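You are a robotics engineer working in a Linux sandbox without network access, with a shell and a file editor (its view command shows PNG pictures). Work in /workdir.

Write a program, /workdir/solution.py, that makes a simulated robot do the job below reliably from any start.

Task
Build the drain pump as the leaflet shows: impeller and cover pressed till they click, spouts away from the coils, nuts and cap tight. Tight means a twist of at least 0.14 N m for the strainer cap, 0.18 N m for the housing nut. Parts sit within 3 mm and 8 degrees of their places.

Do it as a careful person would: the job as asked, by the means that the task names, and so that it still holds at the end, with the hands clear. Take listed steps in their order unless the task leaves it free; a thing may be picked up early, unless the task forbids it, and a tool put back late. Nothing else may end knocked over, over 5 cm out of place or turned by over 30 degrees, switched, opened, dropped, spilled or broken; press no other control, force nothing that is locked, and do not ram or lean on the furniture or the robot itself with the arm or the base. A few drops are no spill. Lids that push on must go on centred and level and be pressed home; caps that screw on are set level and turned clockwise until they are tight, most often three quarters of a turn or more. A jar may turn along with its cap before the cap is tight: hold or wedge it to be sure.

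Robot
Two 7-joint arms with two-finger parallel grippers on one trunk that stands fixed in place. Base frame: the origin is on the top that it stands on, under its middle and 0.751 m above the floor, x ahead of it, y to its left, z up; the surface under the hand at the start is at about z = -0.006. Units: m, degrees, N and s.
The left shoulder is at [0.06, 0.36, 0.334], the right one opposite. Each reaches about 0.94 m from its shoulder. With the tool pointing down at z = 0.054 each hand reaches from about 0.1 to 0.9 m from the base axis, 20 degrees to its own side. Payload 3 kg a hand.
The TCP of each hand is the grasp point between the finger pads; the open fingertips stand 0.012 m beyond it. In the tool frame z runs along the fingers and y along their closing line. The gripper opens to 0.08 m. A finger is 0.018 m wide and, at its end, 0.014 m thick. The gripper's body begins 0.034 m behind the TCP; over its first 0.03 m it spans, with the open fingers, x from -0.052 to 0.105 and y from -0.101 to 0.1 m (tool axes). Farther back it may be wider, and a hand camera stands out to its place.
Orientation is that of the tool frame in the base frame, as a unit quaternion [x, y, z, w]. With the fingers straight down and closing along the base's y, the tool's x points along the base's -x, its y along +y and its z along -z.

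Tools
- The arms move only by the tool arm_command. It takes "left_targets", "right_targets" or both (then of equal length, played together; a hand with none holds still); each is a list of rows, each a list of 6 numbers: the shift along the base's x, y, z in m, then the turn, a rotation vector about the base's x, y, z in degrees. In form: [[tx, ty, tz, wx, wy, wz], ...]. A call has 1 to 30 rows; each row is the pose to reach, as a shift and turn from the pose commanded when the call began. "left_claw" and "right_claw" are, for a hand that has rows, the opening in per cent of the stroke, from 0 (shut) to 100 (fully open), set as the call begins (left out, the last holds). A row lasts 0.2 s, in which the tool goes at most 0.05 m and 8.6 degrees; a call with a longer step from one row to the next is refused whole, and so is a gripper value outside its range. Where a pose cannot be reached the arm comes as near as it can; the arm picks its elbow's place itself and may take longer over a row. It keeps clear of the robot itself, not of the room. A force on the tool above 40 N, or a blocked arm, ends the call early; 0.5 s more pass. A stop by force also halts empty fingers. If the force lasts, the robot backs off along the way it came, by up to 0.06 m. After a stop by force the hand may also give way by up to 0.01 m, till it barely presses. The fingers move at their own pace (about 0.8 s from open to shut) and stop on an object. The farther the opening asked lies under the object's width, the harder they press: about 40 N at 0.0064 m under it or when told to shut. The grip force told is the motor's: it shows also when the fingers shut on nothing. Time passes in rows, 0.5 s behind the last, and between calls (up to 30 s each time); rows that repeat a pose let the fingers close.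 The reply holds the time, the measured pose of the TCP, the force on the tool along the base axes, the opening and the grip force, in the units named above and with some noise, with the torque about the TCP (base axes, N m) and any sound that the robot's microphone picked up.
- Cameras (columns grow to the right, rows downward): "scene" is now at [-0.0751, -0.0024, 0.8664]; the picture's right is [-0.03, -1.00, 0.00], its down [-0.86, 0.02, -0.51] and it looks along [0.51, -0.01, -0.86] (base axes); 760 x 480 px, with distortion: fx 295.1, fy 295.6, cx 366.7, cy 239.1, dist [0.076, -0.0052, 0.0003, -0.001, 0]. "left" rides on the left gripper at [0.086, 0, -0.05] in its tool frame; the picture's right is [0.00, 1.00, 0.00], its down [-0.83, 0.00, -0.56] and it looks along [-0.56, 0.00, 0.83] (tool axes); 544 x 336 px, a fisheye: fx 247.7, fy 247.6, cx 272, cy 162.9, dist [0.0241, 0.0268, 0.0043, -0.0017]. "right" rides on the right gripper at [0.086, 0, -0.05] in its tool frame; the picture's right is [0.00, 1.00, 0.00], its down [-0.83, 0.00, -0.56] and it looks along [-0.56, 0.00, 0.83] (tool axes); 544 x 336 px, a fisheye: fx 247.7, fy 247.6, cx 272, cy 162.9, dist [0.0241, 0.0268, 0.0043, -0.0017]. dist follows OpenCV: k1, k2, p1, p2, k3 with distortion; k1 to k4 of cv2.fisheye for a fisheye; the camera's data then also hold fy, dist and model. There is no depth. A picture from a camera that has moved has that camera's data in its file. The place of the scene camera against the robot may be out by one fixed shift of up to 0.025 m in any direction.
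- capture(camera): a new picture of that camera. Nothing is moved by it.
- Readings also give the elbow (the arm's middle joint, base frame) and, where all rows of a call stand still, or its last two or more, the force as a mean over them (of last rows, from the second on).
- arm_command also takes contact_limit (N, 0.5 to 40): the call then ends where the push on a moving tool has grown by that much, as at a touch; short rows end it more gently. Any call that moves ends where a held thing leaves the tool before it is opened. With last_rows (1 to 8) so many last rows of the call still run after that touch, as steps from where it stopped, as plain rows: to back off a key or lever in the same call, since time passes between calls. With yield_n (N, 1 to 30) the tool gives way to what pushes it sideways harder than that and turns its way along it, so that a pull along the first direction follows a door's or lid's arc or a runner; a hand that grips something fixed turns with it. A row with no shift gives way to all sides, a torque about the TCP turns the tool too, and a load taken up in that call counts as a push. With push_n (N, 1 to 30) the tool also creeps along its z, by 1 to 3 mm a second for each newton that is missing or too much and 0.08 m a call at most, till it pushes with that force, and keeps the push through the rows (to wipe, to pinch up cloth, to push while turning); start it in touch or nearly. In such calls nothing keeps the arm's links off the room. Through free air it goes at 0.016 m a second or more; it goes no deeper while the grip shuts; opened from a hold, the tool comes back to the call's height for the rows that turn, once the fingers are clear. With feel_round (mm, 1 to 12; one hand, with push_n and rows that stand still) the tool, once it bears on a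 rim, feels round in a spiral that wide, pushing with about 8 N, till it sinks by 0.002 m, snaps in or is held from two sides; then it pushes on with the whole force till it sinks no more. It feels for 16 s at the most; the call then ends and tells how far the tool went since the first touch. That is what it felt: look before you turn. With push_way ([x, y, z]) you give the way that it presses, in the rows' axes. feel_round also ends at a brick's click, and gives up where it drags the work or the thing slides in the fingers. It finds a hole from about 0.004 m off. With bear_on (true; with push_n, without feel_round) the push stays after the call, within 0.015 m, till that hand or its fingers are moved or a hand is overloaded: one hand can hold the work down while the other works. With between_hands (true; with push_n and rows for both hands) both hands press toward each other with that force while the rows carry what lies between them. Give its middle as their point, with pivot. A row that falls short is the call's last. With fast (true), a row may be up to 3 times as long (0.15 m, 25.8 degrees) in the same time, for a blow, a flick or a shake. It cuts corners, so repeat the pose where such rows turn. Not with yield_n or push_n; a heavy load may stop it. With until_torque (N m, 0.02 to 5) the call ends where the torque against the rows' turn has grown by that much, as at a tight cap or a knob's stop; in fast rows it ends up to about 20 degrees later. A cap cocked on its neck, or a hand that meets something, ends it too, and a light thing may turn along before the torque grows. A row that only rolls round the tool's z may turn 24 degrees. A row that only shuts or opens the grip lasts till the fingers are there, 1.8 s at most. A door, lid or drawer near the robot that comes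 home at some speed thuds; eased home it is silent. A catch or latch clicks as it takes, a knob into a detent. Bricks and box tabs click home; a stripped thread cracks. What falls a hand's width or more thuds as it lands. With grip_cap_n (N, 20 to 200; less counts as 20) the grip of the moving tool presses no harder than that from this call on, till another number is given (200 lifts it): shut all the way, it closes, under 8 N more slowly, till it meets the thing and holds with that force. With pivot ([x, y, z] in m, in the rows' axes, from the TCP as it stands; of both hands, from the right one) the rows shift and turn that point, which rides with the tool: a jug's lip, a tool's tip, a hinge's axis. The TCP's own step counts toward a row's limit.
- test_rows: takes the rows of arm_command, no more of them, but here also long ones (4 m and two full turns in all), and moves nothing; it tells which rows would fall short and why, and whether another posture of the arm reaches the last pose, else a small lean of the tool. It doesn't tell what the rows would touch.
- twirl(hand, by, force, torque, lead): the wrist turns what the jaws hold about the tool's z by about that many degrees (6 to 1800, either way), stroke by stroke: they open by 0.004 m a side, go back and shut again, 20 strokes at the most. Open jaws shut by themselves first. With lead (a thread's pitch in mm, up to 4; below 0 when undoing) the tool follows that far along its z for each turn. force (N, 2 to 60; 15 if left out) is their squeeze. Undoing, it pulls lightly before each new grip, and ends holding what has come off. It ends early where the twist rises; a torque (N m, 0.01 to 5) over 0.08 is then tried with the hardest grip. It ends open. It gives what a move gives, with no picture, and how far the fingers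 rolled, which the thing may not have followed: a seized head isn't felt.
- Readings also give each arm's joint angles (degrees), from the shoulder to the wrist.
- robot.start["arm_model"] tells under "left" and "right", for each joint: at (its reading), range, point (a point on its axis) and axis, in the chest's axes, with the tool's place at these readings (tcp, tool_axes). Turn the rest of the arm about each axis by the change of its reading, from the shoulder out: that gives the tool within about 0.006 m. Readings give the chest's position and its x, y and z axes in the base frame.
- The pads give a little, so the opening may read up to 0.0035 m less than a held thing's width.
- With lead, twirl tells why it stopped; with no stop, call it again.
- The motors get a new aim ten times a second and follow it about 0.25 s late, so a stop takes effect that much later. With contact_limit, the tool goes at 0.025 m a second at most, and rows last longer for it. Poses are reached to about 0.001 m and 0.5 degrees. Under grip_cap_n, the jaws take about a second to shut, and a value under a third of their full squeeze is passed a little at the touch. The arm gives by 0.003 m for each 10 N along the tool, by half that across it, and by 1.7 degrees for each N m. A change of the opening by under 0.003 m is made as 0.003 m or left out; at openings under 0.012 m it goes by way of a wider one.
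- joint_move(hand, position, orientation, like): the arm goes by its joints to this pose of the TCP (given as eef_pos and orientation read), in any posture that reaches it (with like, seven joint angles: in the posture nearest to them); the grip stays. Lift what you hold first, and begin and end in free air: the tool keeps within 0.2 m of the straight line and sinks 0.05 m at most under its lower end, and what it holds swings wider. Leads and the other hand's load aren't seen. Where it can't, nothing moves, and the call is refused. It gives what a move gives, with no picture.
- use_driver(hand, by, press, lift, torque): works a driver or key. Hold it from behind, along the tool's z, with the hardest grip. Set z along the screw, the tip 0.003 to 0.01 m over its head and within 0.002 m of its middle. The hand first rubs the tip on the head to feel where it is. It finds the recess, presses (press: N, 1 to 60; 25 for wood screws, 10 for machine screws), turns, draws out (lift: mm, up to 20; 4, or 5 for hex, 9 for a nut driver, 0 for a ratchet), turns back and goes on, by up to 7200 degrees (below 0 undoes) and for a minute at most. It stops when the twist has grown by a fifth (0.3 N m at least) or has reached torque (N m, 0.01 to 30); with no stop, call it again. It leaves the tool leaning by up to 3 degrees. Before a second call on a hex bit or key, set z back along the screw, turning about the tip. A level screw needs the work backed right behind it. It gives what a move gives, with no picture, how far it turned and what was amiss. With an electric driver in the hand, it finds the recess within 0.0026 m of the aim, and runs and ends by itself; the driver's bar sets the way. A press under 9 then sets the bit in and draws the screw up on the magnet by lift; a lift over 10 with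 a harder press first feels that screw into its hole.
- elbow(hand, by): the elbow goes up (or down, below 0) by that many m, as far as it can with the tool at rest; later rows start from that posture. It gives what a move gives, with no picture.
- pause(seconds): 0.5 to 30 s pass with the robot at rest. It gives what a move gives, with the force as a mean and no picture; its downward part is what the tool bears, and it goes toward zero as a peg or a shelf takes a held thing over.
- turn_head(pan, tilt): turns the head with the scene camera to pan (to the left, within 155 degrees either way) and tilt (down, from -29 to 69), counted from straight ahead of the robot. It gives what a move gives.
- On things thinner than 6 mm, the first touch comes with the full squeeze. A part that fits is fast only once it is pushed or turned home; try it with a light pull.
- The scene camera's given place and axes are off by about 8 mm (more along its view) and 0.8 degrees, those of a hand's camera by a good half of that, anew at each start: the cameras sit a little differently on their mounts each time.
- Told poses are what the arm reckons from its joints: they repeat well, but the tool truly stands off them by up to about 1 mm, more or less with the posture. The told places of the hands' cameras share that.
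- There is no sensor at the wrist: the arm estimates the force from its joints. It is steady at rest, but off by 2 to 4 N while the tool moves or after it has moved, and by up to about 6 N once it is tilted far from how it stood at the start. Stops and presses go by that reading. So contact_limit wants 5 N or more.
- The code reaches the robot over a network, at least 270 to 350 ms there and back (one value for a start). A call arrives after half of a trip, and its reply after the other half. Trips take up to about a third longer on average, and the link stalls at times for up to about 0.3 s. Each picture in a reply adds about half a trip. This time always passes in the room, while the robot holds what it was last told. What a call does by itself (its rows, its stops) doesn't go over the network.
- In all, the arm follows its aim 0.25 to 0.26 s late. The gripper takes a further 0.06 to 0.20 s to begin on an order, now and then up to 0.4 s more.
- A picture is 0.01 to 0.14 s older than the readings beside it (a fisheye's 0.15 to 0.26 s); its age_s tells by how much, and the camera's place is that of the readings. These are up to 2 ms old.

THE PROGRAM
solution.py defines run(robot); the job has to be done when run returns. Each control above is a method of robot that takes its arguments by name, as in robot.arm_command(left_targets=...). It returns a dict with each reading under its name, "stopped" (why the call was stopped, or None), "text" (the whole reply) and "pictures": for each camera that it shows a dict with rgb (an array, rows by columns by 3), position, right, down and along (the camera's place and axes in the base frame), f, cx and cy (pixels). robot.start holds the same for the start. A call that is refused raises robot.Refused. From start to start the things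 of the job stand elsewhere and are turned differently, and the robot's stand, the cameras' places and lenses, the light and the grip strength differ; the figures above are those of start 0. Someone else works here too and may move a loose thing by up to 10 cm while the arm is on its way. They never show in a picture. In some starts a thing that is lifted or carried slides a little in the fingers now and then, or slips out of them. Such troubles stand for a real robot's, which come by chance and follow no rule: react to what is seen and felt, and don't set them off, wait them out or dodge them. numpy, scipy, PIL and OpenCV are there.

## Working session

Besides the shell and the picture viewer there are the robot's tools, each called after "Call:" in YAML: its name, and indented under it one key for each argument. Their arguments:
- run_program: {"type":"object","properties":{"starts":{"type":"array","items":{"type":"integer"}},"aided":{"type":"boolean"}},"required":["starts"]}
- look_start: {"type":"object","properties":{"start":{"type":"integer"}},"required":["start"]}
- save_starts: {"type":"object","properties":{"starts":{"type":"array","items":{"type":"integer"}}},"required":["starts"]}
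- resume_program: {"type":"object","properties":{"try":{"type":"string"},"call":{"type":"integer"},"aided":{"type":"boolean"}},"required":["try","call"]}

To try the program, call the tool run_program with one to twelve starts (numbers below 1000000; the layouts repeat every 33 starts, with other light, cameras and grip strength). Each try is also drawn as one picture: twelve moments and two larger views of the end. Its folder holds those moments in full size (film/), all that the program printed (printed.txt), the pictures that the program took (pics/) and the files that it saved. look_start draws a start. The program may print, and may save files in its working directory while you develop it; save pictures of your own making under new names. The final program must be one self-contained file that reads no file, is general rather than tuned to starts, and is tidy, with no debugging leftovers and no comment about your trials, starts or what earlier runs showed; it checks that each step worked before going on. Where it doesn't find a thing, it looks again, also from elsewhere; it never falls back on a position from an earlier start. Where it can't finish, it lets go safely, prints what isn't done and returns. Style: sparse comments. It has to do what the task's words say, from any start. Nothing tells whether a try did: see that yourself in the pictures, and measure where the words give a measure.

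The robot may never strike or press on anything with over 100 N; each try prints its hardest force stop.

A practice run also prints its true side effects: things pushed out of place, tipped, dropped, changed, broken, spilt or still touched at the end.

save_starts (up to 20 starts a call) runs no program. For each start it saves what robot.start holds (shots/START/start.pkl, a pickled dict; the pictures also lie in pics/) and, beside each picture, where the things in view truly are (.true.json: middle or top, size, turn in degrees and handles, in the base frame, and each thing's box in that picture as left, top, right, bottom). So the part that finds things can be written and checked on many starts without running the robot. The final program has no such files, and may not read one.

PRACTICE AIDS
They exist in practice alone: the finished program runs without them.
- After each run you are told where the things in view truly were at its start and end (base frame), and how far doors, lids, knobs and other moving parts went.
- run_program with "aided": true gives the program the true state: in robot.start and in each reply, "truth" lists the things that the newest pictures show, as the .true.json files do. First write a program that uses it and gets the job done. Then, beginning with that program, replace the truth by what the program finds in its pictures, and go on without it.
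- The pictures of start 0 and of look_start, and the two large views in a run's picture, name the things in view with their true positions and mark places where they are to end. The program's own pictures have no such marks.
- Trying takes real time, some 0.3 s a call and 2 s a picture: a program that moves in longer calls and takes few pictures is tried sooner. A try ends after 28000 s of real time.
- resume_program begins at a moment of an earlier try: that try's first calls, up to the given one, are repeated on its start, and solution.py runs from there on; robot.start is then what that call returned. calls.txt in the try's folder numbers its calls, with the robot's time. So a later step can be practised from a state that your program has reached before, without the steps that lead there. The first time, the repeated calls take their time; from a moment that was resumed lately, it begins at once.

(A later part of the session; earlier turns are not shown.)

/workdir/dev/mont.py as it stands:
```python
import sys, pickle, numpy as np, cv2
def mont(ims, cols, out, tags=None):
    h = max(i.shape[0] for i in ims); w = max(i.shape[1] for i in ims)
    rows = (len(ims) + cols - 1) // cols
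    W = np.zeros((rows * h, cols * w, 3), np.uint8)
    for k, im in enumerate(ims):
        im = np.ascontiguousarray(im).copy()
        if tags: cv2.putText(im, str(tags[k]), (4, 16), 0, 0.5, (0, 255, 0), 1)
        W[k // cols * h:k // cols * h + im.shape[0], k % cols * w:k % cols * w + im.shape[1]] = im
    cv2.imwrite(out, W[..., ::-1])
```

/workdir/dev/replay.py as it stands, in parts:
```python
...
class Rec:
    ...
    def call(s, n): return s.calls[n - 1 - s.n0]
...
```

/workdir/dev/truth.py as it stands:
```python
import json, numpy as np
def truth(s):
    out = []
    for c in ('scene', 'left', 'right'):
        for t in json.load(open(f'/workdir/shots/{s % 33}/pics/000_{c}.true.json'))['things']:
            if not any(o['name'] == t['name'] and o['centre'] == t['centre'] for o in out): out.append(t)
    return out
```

Call:
run_program:
  starts: [162,163,164,165,166,167,168,169,170,171,172,173]
  aided: true

```text
start 162: the program ran to its end; ended at 1467 s after 646 calls; force stops 0; side effects: none; picture: runs/040_start162/film.png
truly, at the start (base frame, m): pump motor middle [0.378, 0.24, 0.039], turned 42.0 degrees; magnet rotor middle [0.308, 0.428, 0.04], turned 19.0 degrees; brass bearing middle [0.38, 0.616, 0.005], turned -170.0 degrees; red pump seal middle [0.286, 0.525, 0.011], turned -33.0 degrees; pump housing middle [0.449, -0.003, 0.046], turned 60.0 degrees; blue strainer middle [0.166, 0.439, 0.024], turned -131.0 degrees; white impeller middle [0.445, 0.525, 0.008], turned 86.0 degrees; strainer cap middle [0.304, 0.042, 0.021], turned -78.0 degrees; housing nut middle [0.157, -0.011, 0.01], turned -66.0 degrees; housing nut middle [0.193, -0.071, 0.01], turned 105.0 degrees; yellow terminal cover middle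 [0.199, 0.568, 0.016], turned 107.0 degrees; pump leaflet middle [0.636, 0.245, 0.131], turned -85.0 degrees; rotor board middle [0.304, 0.487, 0.009], turned -87.0 degrees; housing board middle [0.352, -0.023, 0.003], turned -76.0 degrees
truly, at the end (base frame, m): pump motor middle [0.375, 0.239, 0.039], turned 42.0 degrees; pump housing middle [0.356, 0.261, 0.098], turned 42.0 degrees; strainer cap middle [0.367, 0.248, 0.139], turned -20.0 degrees; housing nut middle [0.321, 0.207, 0.076], turned -35.0 degrees; housing nut middle [0.413, 0.29, 0.076], turned 106.0 degrees; yellow terminal cover middle [0.408, 0.203, 0.052], turned 43.0 degrees

start 163: the program ran to its end; ended at 1506 s after 705 calls; force stops 1, the hardest at 124 N; side effects: none; picture: runs/040_start163/film.png
truly, at the start (base frame, m): pump motor middle [0.288, 0.076, 0.036], turned -2.0 degrees; magnet rotor middle [0.476, 0.372, 0.006], turned 95.0 degrees; brass bearing middle [0.276, 0.183, 0.01], turned 78.0 degrees; red pump seal middle [0.265, 0.255, 0.009], turned 137.0 degrees; pump housing middle [0.419, -0.158, 0.043], turned -67.0 degrees; blue strainer middle [0.377, 0.4, 0.021], turned -108.0 degrees; white impeller middle [0.466, 0.21, 0.009], turned 91.0 degrees; strainer cap middle [0.229, -0.179, 0.017], turned 9.0 degrees; housing nut middle [0.277, -0.288, 0.015], turned 40.0 degrees; housing nut middle [0.096, -0.215, 0.007], turned -31.0 degrees; yellow terminal cover middle [0.337, 0.255, 0.013], turned -36.0 degrees; pump leaflet middle [0.649, 0.004, 0.129], turned -89.0 degrees; rotor board middle [0.325, 0.272, 0.006], turned -89.0 degrees; housing board middle [0.363, -0.221, 0.0], turned -84.0 degrees
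truly, at the end (base frame, m): pump motor middle [0.289, 0.077, 0.036], turned -5.0 degrees; pump housing middle [0.291, 0.108, 0.095], turned -5.0 degrees; strainer cap middle [0.289, 0.09, 0.137], turned 136.0 degrees; housing nut middle [0.228, 0.095, 0.073], turned -102.0 degrees; housing nut middle [0.352, 0.085, 0.073], turned 29.0 degrees; yellow terminal cover middle [0.285, 0.029, 0.049], turned 175.0 degrees
first housing nut: the arm did not arrive: stopped (left hand): the force on the tool passed its limit at 124 N (the readings are from after the stop); the commanded pose is now the measured one

start 164: the program ran to its end; ended at 1989 s after 956 calls; force stops 0; side effects: none; picture: runs/040_start164/film.png
truly, at the start (base frame, m): pump motor middle [0.267, 0.253, 0.037], turned 135.0 degrees; magnet rotor middle [0.443, 0.41, 0.038], turned 109.0 degrees; brass bearing middle [0.203, 0.614, 0.003], turned -160.0 degrees; red pump seal middle [0.35, 0.591, 0.007], turned -108.0 degrees; pump housing middle [0.323, 0.024, 0.044], turned -99.0 degrees; blue strainer middle [0.253, 0.411, 0.03], turned 34.0 degrees; white impeller middle [0.443, 0.496, 0.014], turned -27.0 degrees; strainer cap middle [0.168, 0.081, 0.016], turned -35.0 degrees; housing nut middle [0.133, -0.055, 0.01], turned -96.0 degrees; housing nut middle [0.19, 0.011, 0.016], turned 174.0 degrees; yellow terminal cover middle [0.275, 0.582, 0.014], turned -75.0 degrees; rotor board middle [0.335, 0.484, 0.007], turned -95.0 degrees; pump leaflet middle [0.606, 0.243, 0.13], turned -91.0 degrees; housing board middle [0.286, -0.029, 0.001], turned -99.0 degrees
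truly, at the end (base frame, m): pump motor middle [0.265, 0.252, 0.037], turned 135.0 degrees; pump housing middle [0.245, 0.23, 0.096], turned 135.0 degrees; strainer cap middle [0.257, 0.243, 0.138], turned -155.0 degrees; housing nut middle [0.213, 0.287, 0.074], turned 119.0 degrees; housing nut middle [0.3, 0.199, 0.074], turned 130.0 degrees; yellow terminal cover middle [0.3, 0.286, 0.05], turned -46.0 degrees
seal: it is no longer where it was

start 165: the program ran to its end; ended at 1416 s after 678 calls; force stops 0; side effects: none; picture: runs/040_start165/film.png
truly, at the start (base frame, m): pump motor middle [0.321, -0.039, 0.034], turned 139.0 degrees; magnet rotor middle [0.473, 0.107, 0.027], turned -44.0 degrees; brass bearing middle [0.466, 0.203, 0.0], turned -80.0 degrees; red pump seal middle [0.294, 0.247, 0.006], turned 161.0 degrees; pump housing middle [0.479, -0.358, 0.04], turned 176.0 degrees; blue strainer middle [0.365, 0.334, 0.019], turned -137.0 degrees; white impeller middle [0.292, 0.336, 0.003], turned -48.0 degrees; strainer cap middle [0.248, -0.237, 0.016], turned -149.0 degrees; housing nut middle [0.326, -0.343, 0.013], turned 44.0 degrees; housing nut middle [0.335, -0.392, 0.013], turned 117.0 degrees; yellow terminal cover middle [0.218, 0.261, 0.011], turned 63.0 degrees; pump leaflet middle [0.625, -0.057, 0.126], turned -86.0 degrees; housing board middle [0.351, -0.297, -0.002], turned -88.0 degrees
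truly, at the end (base frame, m): pump motor middle [0.321, -0.039, 0.034], turned 137.0 degrees; pump housing middle [0.301, -0.062, 0.093], turned 137.0 degrees; strainer cap middle [0.312, -0.049, 0.134], turned -45.0 degrees; housing nut middle [0.357, -0.091, 0.071], turned 2.0 degrees; housing nut middle [0.267, -0.006, 0.071], turned -31.0 degrees; yellow terminal cover middle [0.354, -0.004, 0.047], turned 135.0 degrees
bearing: it is no longer where it was

start 166: the program ran to its end; ended at 3976 s after 1832 calls; force stops 0; side effects: none; picture: runs/040_start166/film.png
truly, at the start (base frame, m): pump motor middle [0.268, -0.201, 0.035], turned -154.0 degrees; magnet rotor middle [0.156, 0.067, 0.028], turned 64.0 degrees; brass bearing middle [0.419, 0.077, 0.007], turned 120.0 degrees; red pump seal middle [0.277, 0.134, 0.007], turned -135.0 degrees; pump housing middle [0.46, -0.407, 0.042], turned -108.0 degrees; blue strainer middle [0.331, 0.021, 0.028], turned -8.0 degrees; white impeller middle [0.348, 0.176, 0.004], turned 100.0 degrees; strainer cap middle [0.4, -0.565, 0.017], turned 151.0 degrees; housing nut middle [0.22, -0.58, 0.006], turned -7.0 degrees; housing nut middle [0.307, -0.418, 0.014], turned 96.0 degrees; yellow terminal cover middle [0.203, 0.115, 0.012], turned 87.0 degrees; pump leaflet middle [0.617, -0.124, 0.127], turned -84.0 degrees; housing board middle [0.389, -0.472, -0.001], turned -102.0 degrees; rotor board middle [0.297, 0.05, 0.005], turned -84.0 degrees
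truly, at the end (base frame, m): pump motor middle [0.268, -0.2, 0.035], turned -155.0 degrees; pump housing middle [0.281, -0.226, 0.094], turned -155.0 degrees; blue strainer middle [0.273, -0.21, 0.121], turned -42.0 degrees; strainer cap middle [0.4, -0.564, 0.017], turned 151.0 degrees; housing nut middle [0.329, -0.184, 0.072], turned 49.0 degrees; housing nut middle [0.217, -0.237, 0.072], turned -1.0 degrees; yellow terminal cover middle [0.203, 0.115, 0.012], turned 87.0 degrees
rotor: it is no longer where it was
rotor: it slipped out of the fingers
bearing: lifting it was stopped
strainer: it does not sit in its place
strainer: no arm can take it
strainer: no arm can take it
strainer: it was not found
strainer: it was not found
strainer: no arm can take it
strainer: no arm can take it
strainer: no arm can take it
strainer: it was not found
strainer: it was not found
strainer: it was not found
strainer: it was not found
strainer: it was not found
strainer: no arm can take it
Stopped: the strainer could not be fitted. Not done: strainer, strainer cap, terminal cover.

start 167: the program ran to its end; ended at 1442 s after 675 calls; force stops 0; side effects: none; picture: runs/040_start167/film.png
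truly, at the start (base frame, m): pump motor middle [0.276, -0.076, 0.031], turned 9.0 degrees; magnet rotor middle [0.48, 0.227, 0.001], turned -90.0 degrees; brass bearing middle [0.45, 0.031, -0.003], turned -126.0 degrees; red pump seal middle [0.28, 0.256, 0.0], turned -69.0 degrees; pump housing middle [0.44, -0.468, 0.038], turned -173.0 degrees; blue strainer middle [0.361, 0.177, 0.024], turned 154.0 degrees; white impeller middle [0.296, 0.055, 0.008], turned -103.0 degrees; strainer cap middle [0.315, -0.281, 0.014], turned 120.0 degrees; housing nut middle [0.25, -0.351, 0.01], turned 9.0 degrees; yellow terminal cover middle [0.344, 0.256, 0.0], turned -149.0 degrees; pump leaflet middle [0.626, -0.09, 0.124], turned -87.0 degrees; housing board middle [0.351, -0.389, -0.005], turned -106.0 degrees; rotor board middle [0.317, 0.141, 0.001], turned -89.0 degrees
truly, at the end (base frame, m): pump motor middle [0.277, -0.075, 0.031], turned 4.0 degrees; pump housing middle [0.276, -0.046, 0.09], turned 4.0 degrees; strainer cap middle [0.277, -0.064, 0.132], turned -125.0 degrees; housing nut middle [0.214, -0.067, 0.068], turned -16.0 degrees; housing nut middle [0.338, -0.058, 0.068], turned -73.0 degrees; yellow terminal cover middle [0.28, -0.124, 0.044], turned -177.0 degrees

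start 168: the program ran to its end; ended at 1580 s after 707 calls; force stops 0; side effects: none; picture: runs/040_start168/film.png
truly, at the start (base frame, m): pump motor middle [0.367, -0.224, 0.037], turned -124.0 degrees; magnet rotor middle [0.156, 0.036, 0.03], turned -68.0 degrees; brass bearing middle [0.4, 0.081, 0.011], turned -15.0 degrees; red pump seal middle [0.281, 0.018, 0.009], turned -93.0 degrees; pump housing middle [0.343, -0.553, 0.044], turned 87.0 degrees; blue strainer middle [0.231, 0.173, 0.022], turned -36.0 degrees; white impeller middle [0.406, -0.069, 0.006], turned -176.0 degrees; strainer cap middle [0.224, -0.378, 0.019], turned 99.0 degrees; housing nut middle [0.165, -0.516, 0.008], turned 121.0 degrees; housing nut middle [0.184, -0.461, 0.008], turned -9.0 degrees; yellow terminal cover middle [0.227, 0.103, 0.014], turned -163.0 degrees; pump leaflet middle [0.604, -0.144, 0.13], turned -85.0 degrees; rotor board middle [0.294, 0.049, 0.007], turned -86.0 degrees
truly, at the end (base frame, m): pump motor middle [0.365, -0.223, 0.037], turned -124.0 degrees; pump housing middle [0.39, -0.239, 0.096], turned -124.0 degrees; strainer cap middle [0.376, -0.23, 0.137], turned -167.0 degrees; housing nut middle [0.411, -0.179, 0.074], turned 175.0 degrees; housing nut middle [0.341, -0.281, 0.074], turned 0.0 degrees; yellow terminal cover middle [0.325, -0.196, 0.05], turned 56.0 degrees

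start 169: the program ran to its end; ended at 1435 s after 679 calls; force stops 0; side effects: none; picture: runs/040_start169/film.png
truly, at the start (base frame, m): pump motor middle [0.273, 0.098, 0.038], turned -26.0 degrees; magnet rotor middle [0.447, 0.415, 0.039], turned 158.0 degrees; brass bearing middle [0.464, 0.264, 0.008], turned 104.0 degrees; red pump seal middle [0.326, 0.395, 0.011], turned 141.0 degrees; pump housing middle [0.402, -0.201, 0.045], turned -172.0 degrees; blue strainer middle [0.214, 0.402, 0.027], turned 19.0 degrees; white impeller middle [0.31, 0.282, 0.015], turned -84.0 degrees; strainer cap middle [0.252, -0.063, 0.021], turned 19.0 degrees; housing nut middle [0.228, -0.183, 0.017], turned 120.0 degrees; housing nut middle [0.169, -0.23, 0.009], turned -88.0 degrees; yellow terminal cover middle [0.388, 0.473, 0.007], turned 164.0 degrees; pump leaflet middle [0.631, 0.08, 0.131], turned -94.0 degrees; rotor board middle [0.344, 0.364, 0.008], turned -100.0 degrees; housing board middle [0.323, -0.141, 0.002], turned -109.0 degrees
truly, at the end (base frame, m): pump motor middle [0.27, 0.097, 0.038], turned -28.0 degrees; pump housing middle [0.285, 0.123, 0.097], turned -28.0 degrees; strainer cap middle [0.277, 0.108, 0.139], turned 81.0 degrees; housing nut middle [0.221, 0.137, 0.075], turned -164.0 degrees; housing nut middle [0.331, 0.079, 0.075], turned -16.0 degrees; yellow terminal cover middle [0.248, 0.054, 0.051], turned 153.0 degrees
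first housing nut: the fingers did not get round it

start 170: the program ran to its end; ended at 1550 s after 696 calls; force stops 0; side effects: none; picture: runs/040_start170/film.png
truly, at the start (base frame, m): pump motor middle [0.349, -0.144, 0.034], turned -121.0 degrees; magnet rotor middle [0.132, 0.034, 0.004], turned -81.0 degrees; brass bearing middle [0.391, 0.234, 0.0], turned 114.0 degrees; red pump seal middle [0.297, 0.163, 0.007], turned -120.0 degrees; pump housing middle [0.379, -0.499, 0.041], turned -161.0 degrees; blue strainer middle [0.399, -0.011, 0.024], turned -59.0 degrees; white impeller middle [0.214, 0.236, 0.003], turned 108.0 degrees; strainer cap middle [0.453, -0.314, 0.013], turned -125.0 degrees; housing nut middle [0.278, -0.398, 0.013], turned 165.0 degrees; housing nut middle [0.169, -0.448, 0.005], turned -12.0 degrees; yellow terminal cover middle [0.329, 0.099, 0.011], turned 162.0 degrees; housing board middle [0.313, -0.397, -0.002], turned -88.0 degrees; pump leaflet middle [0.606, -0.111, 0.127], turned -87.0 degrees
truly, at the end (base frame, m): pump motor middle [0.349, -0.144, 0.034], turned -121.0 degrees; pump housing middle [0.373, -0.16, 0.093], turned -122.0 degrees; strainer cap middle [0.359, -0.151, 0.135], turned -86.0 degrees; housing nut middle [0.327, -0.204, 0.071], turned -63.0 degrees; housing nut middle [0.391, -0.097, 0.071], turned 40.0 degrees; yellow terminal cover middle [0.307, -0.119, 0.047], turned 58.0 degrees

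start 171: the program ran to its end; ended at 1438 s after 670 calls; force stops 0; side effects: none; picture: runs/040_start171/film.png
truly, at the start (base frame, m): pump motor middle [0.348, 0.156, 0.031], turned -19.0 degrees; magnet rotor middle [0.37, 0.383, 0.032], turned -118.0 degrees; brass bearing middle [0.491, 0.542, -0.003], turned -153.0 degrees; red pump seal middle [0.396, 0.498, 0.003], turned -170.0 degrees; pump housing middle [0.379, -0.211, 0.038], turned 91.0 degrees; blue strainer middle [0.214, 0.416, 0.016], turned 13.0 degrees; white impeller middle [0.227, 0.536, 0.0], turned 114.0 degrees; strainer cap middle [0.261, 0.018, 0.011], turned 61.0 degrees; housing nut middle [0.225, -0.073, 0.01], turned -140.0 degrees; housing nut middle [0.211, -0.156, 0.01], turned 33.0 degrees; yellow terminal cover middle [0.301, 0.488, 0.008], turned -79.0 degrees; pump leaflet middle [0.627, 0.134, 0.124], turned -91.0 degrees; rotor board middle [0.37, 0.414, 0.001], turned -94.0 degrees; housing board middle [0.338, -0.103, -0.005], turned -107.0 degrees
truly, at the end (base frame, m): pump motor middle [0.348, 0.156, 0.031], turned -20.0 degrees; pump housing middle [0.358, 0.183, 0.09], turned -20.0 degrees; strainer cap middle [0.352, 0.167, 0.131], turned -3.0 degrees; housing nut middle [0.294, 0.189, 0.068], turned -73.0 degrees; housing nut middle [0.41, 0.146, 0.068], turned -17.0 degrees; yellow terminal cover middle [0.331, 0.11, 0.044], turned 159.0 degrees
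bearing: the arm did not arrive: stopped (left hand): the held thing left the tool; the commanded pose is now the measured one

start 172: the program ran to its end; ended at 1526 s after 710 calls; force stops 0; side effects: none; picture: runs/040_start172/film.png
truly, at the start (base frame, m): pump motor middle [0.274, 0.051, 0.034], turned 13.0 degrees; brass bearing middle [0.349, 0.225, 0.008], turned 31.0 degrees; red pump seal middle [0.349, 0.356, 0.006], turned 26.0 degrees; pump housing middle [0.412, -0.26, 0.041], turned 142.0 degrees; blue strainer middle [0.355, 0.28, 0.027], turned -88.0 degrees; white impeller middle [0.457, 0.198, 0.003], turned -48.0 degrees; strainer cap middle [0.272, -0.108, 0.016], turned 121.0 degrees; housing nut middle [0.261, -0.283, 0.013], turned -29.0 degrees; housing nut middle [0.197, -0.306, 0.005], turned -106.0 degrees; yellow terminal cover middle [0.283, 0.302, 0.011], turned -104.0 degrees; pump leaflet middle [0.615, 0.144, 0.127], turned -84.0 degrees; housing board middle [0.336, -0.198, -0.002], turned -88.0 degrees
truly, at the end (base frame, m): pump motor middle [0.274, 0.05, 0.034], turned 11.0 degrees; pump housing middle [0.269, 0.079, 0.093], turned 11.0 degrees; strainer cap middle [0.272, 0.062, 0.134], turned 176.0 degrees; housing nut middle [0.332, 0.074, 0.071], turned -23.0 degrees; housing nut middle [0.21, 0.051, 0.071], turned -132.0 degrees; yellow terminal cover middle [0.283, 0.003, 0.047], turned -169.0 degrees
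bearing: the arm did not arrive: stopped (right hand): the held thing left the tool; the commanded pose is now the measured one

start 173: the program ran to its end; ended at 1541 s after 689 calls; force stops 0; side effects: none; picture: runs/040_start173/film.png
truly, at the start (base frame, m): pump motor middle [0.348, 0.045, 0.032], turned -68.0 degrees; magnet rotor middle [0.124, 0.217, 0.002], turned -93.0 degrees; brass bearing middle [0.268, 0.221, 0.006], turned 123.0 degrees; red pump seal middle [0.33, 0.368, 0.005], turned -127.0 degrees; pump housing middle [0.379, -0.276, 0.039], turned 168.0 degrees; blue strainer middle [0.379, 0.284, 0.025], turned 9.0 degrees; white impeller middle [0.423, 0.403, 0.005], turned -87.0 degrees; strainer cap middle [0.204, -0.138, 0.015], turned 110.0 degrees; housing nut middle [0.005, -0.188, 0.003], turned -101.0 degrees; housing nut middle [0.205, -0.242, 0.011], turned -54.0 degrees; yellow terminal cover middle [0.223, 0.317, 0.009], turned 166.0 degrees; pump leaflet middle [0.567, 0.148, 0.125], turned -96.0 degrees; rotor board middle [0.297, 0.299, 0.002], turned -94.0 degrees
truly, at the end (base frame, m): pump motor middle [0.349, 0.044, 0.032], turned -68.0 degrees; pump housing middle [0.377, 0.055, 0.091], turned -68.0 degrees; blue strainer middle [0.379, 0.284, 0.025], turned 9.0 degrees; strainer cap middle [0.204, -0.138, 0.015], turned 110.0 degrees; housing nut middle [0.005, -0.188, 0.003], turned -101.0 degrees; housing nut middle [0.384, -0.008, 0.069], turned 56.0 degrees; yellow terminal cover middle [0.223, 0.317, 0.009], turned 166.0 degrees; housing board middle [0.305, -0.223, -0.004], turned -95.0 degrees
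rotor: the fingers did not close on it properly
second housing nut: no free way for the arm
second housing nut: no free way for the arm
second housing nut: no free way for the arm
second housing nut: no free way for the arm
second housing nut: no free way for the arm
second housing nut: no free way for the arm
second housing nut: no free way for the arm
second housing nut: no free way for the arm
second housing nut: no free way for the arm
second housing nut: no free way for the arm
second housing nut: no free way for the arm
second housing nut: no free way for the arm
second housing nut: no free way for the arm
second housing nut: no free way for the arm
Stopped: the second housing nut could not be fitted. Not done: second housing nut, strainer, strainer cap, terminal cover.
```

```bash
cd /workdir; grep -n "TROUBLE" runs/040_start163/log.txt | cut -c1-200; sed -n '/======== first housing nut/,/recover/p' runs/040_start163/log.txt | cut -c1-230 | tail -30; grep -n "124 N" runs/040_start163/calls.txt | cut -c1-300
```

```text
335: 301    602s      hover TROUBLE the arm did not arrive: stopped (left hand): the force on the tool passed its limit at 124 N (the readings are from after the stop); the commanded pose is now the m
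336: 301    602s    insert TROUBLE the arm did not arrive: stopped (left hand): the force on the tool passed its limit at 124 N (the readings are from after the stop); the commanded pose is now the me
 271    542s  install ======== first housing nut
 279    558s      . r 7 [-86.31  12.54 -26.39   7.1    5.84  25.27] {} at [ 113.3 -164.4   83.1] F [0.7, -0.1, 0.6] Tz 0.15 gap 0.057 0.0 
 280    558s      recognise -> first housing nut 3 0.74 err [-0.03  0.57  0.52] tilt 1.1/0 yaw 0.0/-31.0 [0]
 280    558s    inspect -> True err [-0.03  0.57  0.52] tilt 0.0/0 yaw 0.0/-31.0 [13]
 280    558s    next_move -> left cost 2.6 lean 12 direct [2]
 280    558s    take 
 281    562s      . l 1 [0. 0. 0. 0. 0. 0.] {'left_claw': 48.8} at [ 56.7 746.7 293.9] F [0.3, -0.7, 0.5] Tz 0.1 gap 0.0389 0.0 
 289    585s      . l 20 [-434.9  -354.99  -57.49  -13.85    0.87  -76.58] {} at [  99.5 -214.2  110.5] F [0.0, 0.4, 0.9] Tz 0.12 gap 0.0389 0.0 
 291    586s      . l 1 [-3.06 -0.44 -0.25 -0.06  0.04 -0.37] {} at [  96.5 -213.9  110.4] F [-0.4, 0.1, -0.6] Tz 0.08 gap 0.0389 0.0 
 293    588s      . l 3 [ -0.    -0.   -42.23   0.    -0.     0.  ] {} at [  95.7 -214.2   68.2] F [-0.2, -2.1, 3.4] Tz 0.08 gap 0.0389 0.1 
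 294    588s      refine take 0.76
 295    591s      . l 10 [ -0.1   -1.53 -45.     0.    -0.    -0.  ] {'contact_limit': 8} at [  96.2 -216.    22.8] F [0.3, -1.7, 1.6] Tz 0.01 gap 0.0389 0.1 
 296    592s      . l 1 [0. 0. 0. 0. 0. 0.] {'left_claw': 0.0} at [  96.4 -216.    22.9] F [0.6, -1.4, 1.9] Tz 0.02 gap 0.0244 36.1 
 297    592s      see_load -> 0.63 err [ 0.24 -0.95  1.52] tilt 1.5/0 yaw -0.1/-31.0 [0]
 298    595s      . l 5 [ 0.1   1.53 45.   -0.    0.    0.  ] {} at [  96.6 -214.3   67.9] F [0.3, 0.8, -2.5] Tz -0.14 gap 0.0244 35.7 
 298    595s    take -> err [ 0.38 -1.57  0.52] tilt 0.1/0 yaw -0.2/-31.0 [28]
 298    595s    insert 
 298    595s      hover 
 300    600s        . l 16 [255.91 300.58 142.23  -0.    -0.03 -17.64] {} at [ 62.89   0.04 214.03] F [-0.6, -1.1, 0.6] Tz -0.25 gap 0.0244 35.7 
 301    602s        . joint_move stopped (left hand): the force on the tool passed its limit at 124 N (the readings are from after the stop); the commanded pose is now the measured one
 301    602s      hover TROUBLE the arm did not arrive: stopped (left hand): the force on the tool passed its limit at 124 N (the readings are from after the stop); the commanded pose is now the measured one
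 301    602s    insert TROUBLE the arm did not arrive: stopped (left hand): the force on the tool passed its limit at 124 N (the readings are from after the stop); the commanded pose is now the measured one
 301    602s    recover 
```

```bash
cd /workdir && cat dev/replay.py; cat dev/why2.py | head -40; cat src/b_kin.py | sed -n 1,96p
```

```text
exec(open('/workdir/dev/load.py').read())
_w = open('/workdir/dev/wrap.py').read(); exec(_w[:_w.index('main = run')])
np.set_printoptions(precision=2, suppress=True, linewidth=200)
class Rec:
    def __init__(s, name): s.d = rec(name); s.calls = s.d['calls']; s.n0 = s.d['n0'] * (s.d['n0'] > 1)
    def call(s, n): return s.calls[n - 1 - s.n0]
    def caps(s, a=0, b=9999): return [i + 1 + s.n0 for i, c in enumerate(s.calls) if c[0] == 'capture' and a <= i + 1 + s.n0 <= b]
    def at(s, n):
        s.F = Fitter(types.SimpleNamespace(start=s.d['start'])); s.c = D.cell = s.F.cell
        s.P = {k.split()[-1] + ('2' if 'second' in k else ''): p for k, p in restore(s.F, s.call(n)[3], s.d['mosaic']).items()}
        s.arm = s.c.arms[s.call(n)[1]['camera'] == 'right']
        return s
    def view(s, n):
        _, a, r, st = s.call(n); h = a['camera']; k = int(h == 'right'); p = dict(r['pictures'][h]); p['rgb'] = cv2.imdecode(p['rgb'], 1); l = st['loads'][k]
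        return View(s.c.arms[k].camera, p, st['readings'][h + '_finger_gap'], l and Load(next(q for q in s.P.values() if q.name == l[0]), *(l[1:] + (None,))[:4]))
__name__ = 'y'
exec(open('/workdir/dev/why.py').read())
def at(nm, n, key):
    R = Rec(nm); caps = R.caps(0, n)[-3:]; R.at(caps[-1]); p = R.P[key]; V = [R.view(k) for k in caps]
    R.F.scout.look_at = lambda *a, **k: V[:]; R.F.scout.inspect(p, p.pose)
    return R, p
if len(sys.argv) > 3:
    R, p = at(sys.argv[1], int(sys.argv[2]), sys.argv[3]); why(R.F, p)
# ---------------------------------------------------------------- kinematics

UPPER_ARM, FOREARM, ELBOW_OFFSET, WRIST_OFFSET, HAND_LENGTH = 0.316, 0.384, 0.0825, 0.088, 0.207
LINKS = [(0, 0, 0), (0, 0, -90), (0, UPPER_ARM, 90), (ELBOW_OFFSET, 0, 90), (-ELBOW_OFFSET, FOREARM, -90),
         (0, 0, 90), (WRIST_OFFSET, 0, 90)]
LINK_POSES = [turn(X, twist) @ shift(along, 0, up) for along, up, twist in LINKS]


def dot(a, b):
    return (a * b).sum(-1)


class Chain:
    """Forward and inverse kinematics of one arm, for many postures at once."""

    def __init__(self, start, side):
        model = start["arm_model"][side]
        self.shoulder = np.add(model["point"][0], start["chest position"])
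        self.low, self.high = np.array(model["range"]).T
        mirror = np.sign(model["axis"][0][2])
        self.signs = np.array([mirror, 1, mirror, -1, mirror, -1, mirror])
        self.zeros = np.array([0, 0, 0, 0, 0, 180.0, 180.0])

    def frames(self, postures):
        """Frames of the seven links and of the tool."""
        q = np.radians(np.atleast_2d(postures) * self.signs + self.zeros)
        joint = np.tile(np.eye(4), (len(q), 1, 1))
        pose, frames = shift(*self.shoulder), []
        for i, link in enumerate(LINK_POSES):
            joint[:, 0, 0] = joint[:, 1, 1] = np.cos(q[:, i])
            joint[:, 1, 0] = np.sin(q[:, i])
            joint[:, 0, 1] = -joint[:, 1, 0]
            pose = pose @ link @ joint
            frames.append(pose)
        return np.stack(frames + [pose @ shift(z=HAND_LENGTH)], axis=1)

    def tool(self, posture):
        return self.frames(posture)[0, 7]

    def slack(self, postures):
        return np.minimum(postures - self.low, self.high - postures)

    def postures(self, pose):
        """Postures within the joint ranges that reach a tool pose, one per last joint angle and branch."""
        last = np.arange(self.low[6] + 2, self.high[6] - 2, 3.0) * self.signs[6] + self.zeros[6]
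        q7, wrist, lean = (g.ravel() for g in np.meshgrid(np.radians(last), [1, -1], [1, -1]))
        z7 = pose[:3, 2]
        x6 = np.outer(np.cos(q7), pose[:3, 0]) - np.outer(np.sin(q7), pose[:3, 1])
        reach = pose[:3, 3] - HAND_LENGTH * z7 - WRIST_OFFSET * x6 - self.shoulder
        upper, fore = np.hypot(UPPER_ARM, ELBOW_OFFSET), np.hypot(FOREARM, ELBOW_OFFSET)
        kink = np.arctan(ELBOW_OFFSET / UPPER_ARM) + np.arctan(ELBOW_OFFSET / FOREARM)
        with np.errstate(invalid="ignore"):
            bend = np.pi + kink - np.arccos((upper ** 2 + fore ** 2 - dot(reach, reach)) / (2 * upper * fore))
            cos, sin = np.cos(bend), np.sin(bend)
            along = FOREARM + UPPER_ARM * cos + ELBOW_OFFSET * sin
            across = ELBOW_OFFSET * (cos - 1) - UPPER_ARM * sin
            a, b = dot(reach, x6), -reach @ z7
            q6 = np.arctan2(a, b) + wrist * np.arccos(along / np.hypot(a, b))
        z5 = np.sin(q6)[:, None] * x6 - np.outer(np.cos(q6), z7)
        x5 = np.cos(q6)[:, None] * x6 + np.outer(np.sin(q6), z7)
        x4 = (reach - along[:, None] * z5) / across[:, None]
        z3 = cos[:, None] * z5 - sin[:, None] * x4
        x3 = sin[:, None] * z5 + cos[:, None] * x4
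        q1 = np.arctan2(lean * z3[:, 1], lean * z3[:, 0])
        q2 = lean * np.arccos(np.clip(z3[:, 2], -1, 1))
        z2 = np.stack([-np.sin(q1), np.cos(q1), 0 * q1], axis=1)
        q3 = np.arctan2(dot(x3, z2), dot(x3, np.cross(z2, z3)))
        q5 = np.arctan2(dot(x5, np.cross(z5, x4)), dot(x5, x4))
        q = (np.degrees(np.stack([q1, q2, q3, -bend, q5, q6, q7], axis=1)) - self.zeros) * self.signs
        q = q[np.isfinite(q).all(1)]
        middle = (self.low + self.high) / 2
        q = middle + wrap(q - middle)
        return q[self.slack(q).min(1) > 1.5]

    def follow(self, posture, poses):
        """Postures that track a row of poses with the least joint motion, as far as that is possible."""
        q, track = np.array(posture, float), []
        for pose in poses:
            for _ in range(12):
                frames = self.frames(q)[0]
                error = difference(frames[7], pose)
                if norm(error[:3]) < 0.1 * MM and norm(error[3:]) < 0.05:
                    break
                axes = frames[:7, :3, 2] * self.signs[:, None]
                jacobian = np.c_[np.cross(axes, frames[7, :3, 3] - frames[:7, :3, 3]), axes].T
                eased = np.clip(self.slack(q) / 12, 0.05, 1)[:, None] * jacobian.T
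                error[3:] = np.radians(error[3:])
                q = q + np.clip(np.degrees(eased @ np.linalg.solve(jacobian @ eased + 1e-5 * np.eye(6), error)), -8, 8)
            else:
                break
            if self.slack(q).min() < 1:
                break
            track.append(q)
        return np.reshape(track, (-1, 7))
```

```bash
cd /workdir && cat > /tmp/a.py <<'E'
exec(open('/workdir/dev/replay.py').read())
R=Rec('040_start163')
for n in list(range(282,312)):
    c,a,r,_=R.call(n)
    if isinstance(r,str): print(n,c,'REF',r[:200]); continue
    print(n,c,{k:np.round(v,3) for k,v in a.items() if k in('position','like')}, 'q',r.get('left_joint angles'),'p',r.get('left_eef_pos'),'F',r.get('left_wrist_force'), r['time'] if 'time' in r else '')
print(R.call(301)[2]['text'])
print(R.call(299)[2]['text'])
E
python3 /tmp/a.py; sed -n '337,365p' runs/040_start163/log.txt | cut -c1-200
```

```text
 301    602s    recover 
 302    604s      . l 3 [ 0.  0. 15.  0.  0.  0.] {'contact_limit': 10} at [ 30.27  -5.17 162.34] F [0.9, -1.5, -2.4] Tz -0.17 gap 0.0248 35.9 
 303    605s      . l 3 [-0.6  0.4 14.1  0.   0.   0. ] {'contact_limit': 10} at [ 30.17  -4.97 176.94] F [-0.1, -1.3, -0.9] Tz -0.15 gap 0.0248 36.1 
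 304    607s      . l 3 [-0.1   0.2  14.6  -0.02  0.11  0.  ] {'contact_limit': 10} at [ 30.18  -4.97 191.44] F [1.6, -1.7, -1.6] Tz -0.23 gap 0.0248 36.6 
 304    607s      set_down 
 304    607s        hover 
 310    620s            see_load -> 0.18 err [-3.04 -0.67 -6.99] tilt 1.0/12 yaw -45.1/-75.0 [0]
 310    620s            see_load -> 0.45 err [-4.7  -0.77 -3.26] tilt 11.4/12 yaw -45.7/-75.0 [0]
 310    620s            see_load -> 0.29 err [-5.11 -0.81 -2.49] tilt 1.7/12 yaw -45.1/-75.0 [0]
 310    620s            see_load -> 0.46 err [-7.37 -1.08 -2.63] tilt 6.1/12 yaw -45.2/-75.0 [0]
 310    620s            see_load -> 0.30 err [-2.36 -0.66 -4.03] tilt 9.0/12 yaw -45.5/-75.0 [0]
 310    620s          check_load -> err [-7.6  -1.23 -3.95] tilt 7.3/12 yaw -45.3/-75.0 [1]
 312    622s            see_load -> 0.45 err [-2.67 -0.9  -6.89] tilt 1.2/12 yaw -45.0/-75.0 [0]
 312    622s            see_load -> 0.44 err [-9.24 -0.57 -6.84] tilt 8.2/12 yaw -45.3/-75.0 [0]
 312    622s            see_load -> 0.44 err [-2.71 -0.89 -6.91] tilt 1.2/12 yaw -45.0/-75.0 [0]
 312    622s            see_load -> 0.46 err [-3.37 -0.69 -4.46] tilt 7.2/12 yaw -45.3/-75.0 [0]
 312    622s            see_load -> 0.44 err [-4.92 -0.48 -2.44] tilt 8.0/4 yaw -45.3/-75.0 [0]
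 312    622s          check_load -> err [-6.28 -0.91 -4.98] tilt 0.2/4 yaw -45.0/-75.0 [1]
 313    625s        . l 9 [  0.  -0. -40.   0.   0.   0.] {'contact_limit': 6} at [318.8 -74.5  23.4] F [-1.2, -1.3, 1.7] Tz 0.11 gap 0.0248 35.8 
 314    627s        . l 3 [ 0.  0. -6. -0. -0.  0.] {'contact_limit': 6} at [319.2 -75.   17.7] F [-1.2, -0.2, 2.6] Tz 0.08 gap 0.0248 36.1 
 314    627s        let_go 
 315    628s          . l 1 [0. 0. 0. 0. 0. 0.] {'left_claw': 42.5} at [319.2 -75.   17.6] F [-1.3, -0.2, 2.6] Tz 0.07 gap 0.0348 0.1 
 316    630s          . l 5 [ 0.  0. 45.  0.  0.  0.] {} at [318.7 -74.7  62.4] F [0.7, -1.3, -0.9] Tz -0.19 gap 0.0348 0.1 
 322    639s      recognise -> first housing nut 3 0.77 err [ 1.   -0.67  1.21] tilt 0.8/0 yaw 0.0/-74.0 [0]
 322    639s    inspect -> True err [ 1.   -0.67  1.21] tilt 0.0/0 yaw 0.0/-74.0 [9]
 322    639s    next_move -> left cost 1.7 lean 6 direct [2]
 322    639s    take 
 323    643s      . l 1 [0. 0. 0. 0. 0. 0.] {'left_claw': 48.8} at [305.6 -96.   97.4] F [1.1, -0.7, -0.5] Tz -0.11 gap 0.0389 0.0 
 325    645s      refine take 0.72Traceback (most recent call last):
  File "/tmp/a.py", line 2, in <module>
    R=Rec('040_start163')
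  File "<string>", line 5, in __init__
  File "<string>", line 49, in rec
IndexError: list index out of range
```

```bash
cd /workdir && cat dev/load.py; ls -la runs/040_start163 runs/040_start166 runs/040_start162 | head -50; df -h . | tail -1
```

```text
import os; os.environ["OMP_NUM_THREADS"] = os.environ["OPENBLAS_NUM_THREADS"] = "1"
import glob, pickle, sys, time
sys.path.insert(0, '/workdir/dev')
for _f in sorted(glob.glob('/workdir/src/*.py')): exec(compile(open(_f).read(), _f, 'exec'))
from mont import mont
from truth import truth
np.set_printoptions(precision=4, suppress=True, linewidth=170)
def quat_pose(st, h):
    T = np.eye(4); T[:3, :3] = Rotation.from_quat(st[h + '_orientation']).as_matrix(); T[:3, 3] = st[h + '_eef_pos']; return T
def cam_pose(p):
    T = np.eye(4); T[:3, :3] = Rotation.from_matrix(np.c_[p['right'], p['down'], p['along']]).as_matrix(); T[:3, 3] = p['position']; return T
def told_mount(h):
    return placed(turn([-26.84, -26.79, 87.0] if h == 'left' else [-26.78, -26.80, 87.02]), np.array([85.7, -0.4, -51.85] if h == 'left' else [85.65, 1.05, -51.8]) * MM)
def views31():
    S = pickle.load(open('/workdir/runs/004_start31/shots.pkl', 'rb'))
    cams = {h: Camera(S[0], told_mount(h)) for h in ('left', 'right')}
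    for h, x in (('left', [9.10,-1.71,-5.08,-0.305,-0.412,-0.186]), ('right', [-2.13,3.95,6.2,-0.105,-0.11,-0.347])):
        cams[h].mount = stepped(cams[h].told, np.array(x) * [MM, MM, MM, 1, 1, 1])
    return S, cams, [View(cams[s['cam']], s, s['state'][s['cam'] + '_finger_gap']) for s in S]
def ortho(v, pose, xr, yr, z, s=4, grid=10, gam=.6):
    gx, gy = np.meshgrid(np.arange(xr[0] * s, xr[1] * s) / s, np.arange(yr[1] * s, yr[0] * s, -1) / s)
    P = apply(pose, np.stack([gx, gy, 0 * gx + z], -1) * MM)
    im = (255 * (sample(v.image, v.pixels(P)) / 255) ** gam).astype(np.uint8)
    for x in range(-200, 200, grid):
        for y in range(-200, 200, grid):
            cv2.circle(im, (int((x - xr[0]) * s), int((yr[1] - y) * s)), 1 + (x % 50 == 0 and y % 50 == 0), (0, 255, 0) if x and y else (255, 0, 0), -1)
    return im
def overlay(v, items, size=400, pad=1.25, gam=.7, dots=True):
    sh, T = items[0]
    c = v.pixels(apply(T, sh.middle)); r = abs(v.pixels(apply(T, sh.points)) - c).max() * pad + 2; k = size / 2 / r
    M = np.array([[k, 0, size / 2 - k * c[0]], [0, k, size / 2 - k * c[1]]])
    im = (255 * (np.clip(cv2.warpAffine(v.image, M, (size, size), flags=cv2.INTER_CUBIC), 0, 255) / 255) ** gam).astype(np.uint8)
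    for sh, T in items if dots else []:
        rows, ol = sh.edges(apply(inverse(T), v.pose[:3, 3]), 2000); ol = ol > .4
        for p, o in zip((v.pixels(apply(T, rows[:, 0])) - c) * k + size / 2, ol):
            cv2.circle(im, tuple(np.round(p * 4).astype(int)), 4, (0, 255, 0) if o else (255, 0, 255), -1, cv2.LINE_AA, 2)
    return im[::-1, ::-1]
import types, os
SH = {'pump motor': MOTOR, 'magnet rotor': ROTOR, 'brass bearing': BEARING, 'red pump seal': SEAL, 'pump housing': HOUSING, 'blue strainer': STRAINER, 'white impeller': IMPELLER, 'strainer cap': CAP, 'housing nut': NUT, 'yellow terminal cover': COVER, 'pump leaflet': LEAFLET, 'rotor board': ROTOR_BOARD, 'housing board': HOUSING_BOARD}
def true_pose(t):
    n = t['name']; T = shift(*t['centre']) @ turn(Z, t['yaw'] + (90 if 'board' in n or 'leaf' in n else 0)) @ shift(z=-t['size'][2] / 2)
    return T @ shift(y={'pump motor': .0125, 'pump housing': -.017}.get(n, 0))
def survey_data(s):
    D = pickle.load(open(sorted(glob.glob(f'/workdir/runs/*_start{s}/survey.pkl'))[-1], 'rb')); st = D['start']
    cams = {h: Camera(st['pictures'][h], inverse(quat_pose(st, h)) @ cam_pose(st['pictures'][h])) for h in ('left', 'right')}
    V = [View(cams[h], p, r[h + '_finger_gap']) for _, h, p, r in D['pics']]
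    return types.SimpleNamespace(start=st, cams=cams, S=V[:D['n']], C=V[D['n']:], truth=D['truth'], T={t['name']: true_pose(t) for t in D['truth']})
def rec(name):
    return pickle.load(open(sorted(glob.glob(f'/workdir/runs/*{name.replace("_", "_start")}/rec.pkl'))[-1], 'rb'))
runs/040_start162:
total 38476
drwxr-xr-x   4 agent agent     4096 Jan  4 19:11 .
drwxr-xr-x 118 agent agent     4096 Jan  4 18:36 ..
-rw-r--r--   1 agent agent    14845 Jan  1  1970 calls.txt
drwxr-xr-x   2 agent agent     4096 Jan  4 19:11 film
-rw-r--r--   1 agent agent  1563678 Jan  1  1970 film.png
-rw-r--r--   1 agent agent    79572 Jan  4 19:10 log.txt
drwxr-xr-x   2 agent agent    12288 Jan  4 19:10 pics
-rw-r--r--   1 agent agent        0 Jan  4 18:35 printed.txt
-rw-r--r--   1 agent agent 37596073 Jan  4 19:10 rec.pkl
-rw-r--r--   1 agent agent   108423 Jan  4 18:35 solution.py

runs/040_start163:
total 42936
drwxr-xr-x   4 agent agent     4096 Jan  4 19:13 .
drwxr-xr-x 118 agent agent     4096 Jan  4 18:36 ..
-rw-r--r--   1 agent agent    16215 Jan  1  1970 calls.txt
drwxr-xr-x   2 agent agent     4096 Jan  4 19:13 film
-rw-r--r--   1 agent agent  1525015 Jan  1  1970 film.png
-rw-r--r--   1 agent agent    89421 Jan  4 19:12 log.txt
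drwxr-xr-x   2 agent agent    12288 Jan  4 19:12 pics
-rw-r--r--   1 agent agent      195 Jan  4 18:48 printed.txt
-rw-r--r--   1 agent agent 42185937 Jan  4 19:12 rec.pkl
-rw-r--r--   1 agent agent   108423 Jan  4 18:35 solution.py

runs/040_start166:
total 140764
drwxr-xr-x   4 agent agent      4096 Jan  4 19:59 .
drwxr-xr-x 118 agent agent      4096 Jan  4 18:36 ..
-rw-r--r--   1 agent agent     42815 Jan  1  1970 calls.txt
drwxr-xr-x   2 agent agent      4096 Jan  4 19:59 film
-rw-r--r--   1 agent agent   1617195 Jan  1  1970 film.png
-rw-r--r--   1 agent agent    160718 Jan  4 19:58 log.txt
drwxr-xr-x   2 agent agent     36864 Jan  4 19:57 pics
-rw-r--r--   1 agent agent       600 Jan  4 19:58 printed.txt
-rw-r--r--   1 agent agent 142142232 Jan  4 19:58 rec.pkl
-rw-r--r--   1 agent agent    108423 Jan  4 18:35 solution.py
/dev/vda        252G  8.0G   74G  10% /
```

```bash
cd /workdir && sed -i "s/040_start163/040_163/" /tmp/a.py && python3 /tmp/a.py | cut -c1-260
```

```text
282 joint_move {'position': array([ 0.29, -0.22,  0.13]), 'like': array([ 53.27, -13.9 , -24.23, 165.78,  -8.12,  47.77,   6.83])} q [-125.0, -22.2, 33.0, 142.2, 11.1, 69.0, -0.1] p [0.0568, 0.7466, 0.2939] F [0.0, -0.8, 0.7] 564.6
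283 joint_move {'position': array([ 0.37, -0.42,  0.19]), 'like': array([ -6.15, -16.6 ,  -5.15, 157.85,  -1.75,  54.85,   4.55])} q [-125.0, -22.2, 33.0, 142.2, 11.1, 69.0, -0.1] p [0.0568, 0.7466, 0.2939] F [-0.1, -0.8, 0.6] 567.4
284 joint_move {'position': array([ 0.28, -0.64,  0.25]), 'like': array([-65.58, -19.3 ,  13.93, 149.93,   4.62,  61.92,   2.27])} q [-125.0, -22.2, 33.0, 142.2, 11.1, 69.0, -0.1] p [0.0568, 0.7466, 0.2939] F [0.4, -1.0, 0.8] 570.0
285 joint_move {'position': array([ 0.06, -0.75,  0.29]), 'like': array([-125.,  -22.,   33.,  142.,   11.,   69.,    0.])} q [-125.0, -22.2, 33.0, 142.2, 11.1, 69.0, -0.1] p [0.0569, 0.7466, 0.2939] F [0.3, -1.0, 0.6] 572.8
286 joint_move {'position': array([0.44, 0.62, 0.23]), 'like': array([-70.04,  -4.3 ,  36.3 , 136.92,  -1.26,  54.35, -11.65])} q [-70.4, -4.3, 36.7, 136.9, -1.2, 54.4, -11.6] p [0.4368, 0.62, 0.2336] F [-1.3, 0.7, 0.7] 575.6
287 joint_move {'position': array([0.53, 0.14, 0.17]), 'like': array([-15.09,  13.61,  39.6 , 131.64, -13.62,  39.7 , -23.2 ])} q [-15.7, 13.5, 40.1, 131.8, -13.6, 39.6, -23.3] p [0.5338, 0.1417, 0.1678] F [1.6, -1.7, 1.3] 578.8
288 test_rows {} q None p None F None 
289 arm_command {} q [31.1, 36.9, 51.1, 125.1, -38.7, 28.7, -26.2] p [0.0995, -0.2142, 0.1105] F [0.0, 0.4, 0.9] 584.7
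290 test_rows {} q None p None F None 
291 arm_command {} q [31.2, 36.9, 51.2, 125.2, -38.8, 28.7, -26.4] p [0.0965, -0.2139, 0.1104] F [-0.4, 0.1, -0.6] 586.0
292 test_rows {} q None p None F None 
293 arm_command {} q [36.5, 41.1, 44.6, 123.6, -43.3, 24.9, -23.8] p [0.0957, -0.2142, 0.0682] F [-0.2, -2.1, 3.4] 587.8
294 capture {} q None p None F None 
295 arm_command {} q [41.7, 46.2, 38.1, 120.7, -47.5, 21.3, -21.3] p [0.0962, -0.216, 0.0228] F [0.3, -1.7, 1.6] 591.1
296 arm_command {} q [41.7, 46.1, 38.1, 120.7, -47.5, 21.3, -21.3] p [0.0964, -0.216, 0.0229] F [0.6, -1.4, 1.9] 592.5
297 capture {} q None p None F None 
298 arm_command {} q [36.7, 41.0, 44.3, 123.6, -43.1, 24.8, -23.9] p [0.0966, -0.2143, 0.0679] F [0.3, 0.8, -2.5] 594.9
299 test_rows {} q None p None F None 
300 arm_command {} q [-74.2, 29.4, 111.2, 150.4, -22.1, 48.1, -96.0] p [0.3524, 0.086, 0.2106] F [-0.6, -1.1, 0.6] 600.5
301 joint_move {'position': array([0.3 , 0.1 , 0.09]), 'like': array([ -19.95,   14.56,   59.  ,  151.51,   -0.86,   40.94, -112.58])} q [-55.5, 21.2, 94.1, 152.1, -14.6, 42.1, -101.6] p [0.3202, 0.0819, 0.1448] F [2.8, -1.0, 2.0] 602.4
302 arm_command {} q [-60.7, 23.0, 99.5, 152.0, -15.8, 44.7, -100.2] p [0.3196, 0.0823, 0.1589] F [0.9, -1.5, -2.4] 603.8
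303 arm_command {} q [-64.7, 25.1, 103.8, 151.5, -16.9, 47.6, -98.8] p [0.3195, 0.0825, 0.1735] F [-0.1, -1.3, -0.9] 605.2
304 arm_command {} q [-67.8, 27.2, 107.4, 151.0, -18.0, 50.4, -97.4] p [0.3195, 0.0825, 0.188] F [1.6, -1.7, -1.6] 606.7
305 joint_move {'position': array([0.44, 0.42, 0.09]), 'like': array([ -69.47,   15.86,   53.9 ,  148.53,   -8.59,   37.46, -100.41])} q [-68.1, 15.5, 52.8, 148.3, -8.0, 37.7, -100.7] p [0.4421, 0.425, 0.0891] F [0.0, -0.5, 1.3] 610.3
306 joint_move {'position': array([0.22, 0.81, 0.15]), 'like': array([ -71.14,    4.52,    0.39,  146.07,    0.82,   24.52, -103.43])} q [-76.9, 4.6, 6.1, 145.9, -0.2, 24.7, -102.5] p [0.2165, 0.8072, 0.1504] F [0.3, -2.7, -0.4] 612.8
307 joint_move {'position': array([0.53, 0.43, 0.16]), 'like': array([ -12.7 ,    2.95,    3.66,  146.68,   -2.47,   24.45, -120.37])} q [-16.3, 3.0, 7.2, 146.5, -3.3, 24.6, -119.7] p [0.5277, 0.4336, 0.1591] F [0.5, 0.1, -0.8] 615.5
308 joint_move {'position': array([ 0.35, -0.01,  0.17]), 'like': array([  51.49,    1.31,    1.22,  147.47,   -4.75,   24.19, -138.25])} q [33.2, 1.5, 19.4, 147.3, -6.0, 24.4, -137.3] p [0.3465, -0.0156, 0.1678] F [0.4, -0.1, 2.0] 618.2
309 joint_move {'position': array([ 0.32, -0.07,  0.07]), 'like': array([  54.68,   23.17,    3.19,  130.85,   16.2 ,   33.55, -136.43])} q [54.2, 23.2, 3.7, 130.8, 15.4, 33.7, -135.9] p [0.3153, -0.0752, 0.0675] F [0.8, 0.7, 1.2] 619.9
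310 capture {} q None p None F None 
311 joint_move {'position': array([ 0.32, -0.07,  0.06]), 'like': array([  53.44,   22.83,    5.06,  133.92,    4.32,   25.65, -125.79])} q [52.4, 22.8, 6.0, 134.0, 3.7, 25.5, -125.4] p [0.3191, -0.0745, 0.064] F [0.3, -1.8, 0.3] 622.0
time: 602.4
left_eef_pos: [0.3202, 0.0819, 0.1448]
left_orientation: [0.966, 0.218, -0.138, -0.019]
left_wrist_force: [2.8, -1.0, 2.0]
left_ft_torque: [0.05, 0.19, 0.05]
left_finger_gap: 0.0248
left_gripper_force: 35.6
left_joint angles: [-55.5, 21.2, 94.1, 152.1, -14.6, 42.1, -101.6]
left_elbow: [0.19, 0.4031, 0.6312]
right_eef_pos: [0.0561, -0.7473, 0.2943]
right_orientation: [0.762, 0.639, 0.064, -0.082]
right_wrist_force: [1.6, 0.3, -1.2]
right_ft_torque: [-0.12, 0.23, -0.08]
right_finger_gap: 0.057
right_gripper_force: 0.1
right_joint angles: [-125.3, -22.1, 33.2, 141.9, 11.1, 69.1, -0.3]
right_elbow: [0.128, -0.342, 0.653]
chest position: [-0.0001, 0.0, 0.3342]
chest axes: [[1.0, 0.0, 0.0], [0.0, 1.0, 0.0], [0.0, 0.0, 1.0]]
head pan, tilt: [-4.6, 64.2]
stops so far: 1, the hardest at 124 N
stopped (left hand): the force on the tool passed its limit at 124 N (the readings are from after the stop); the commanded pose is now the measured one
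every row is in reach
```

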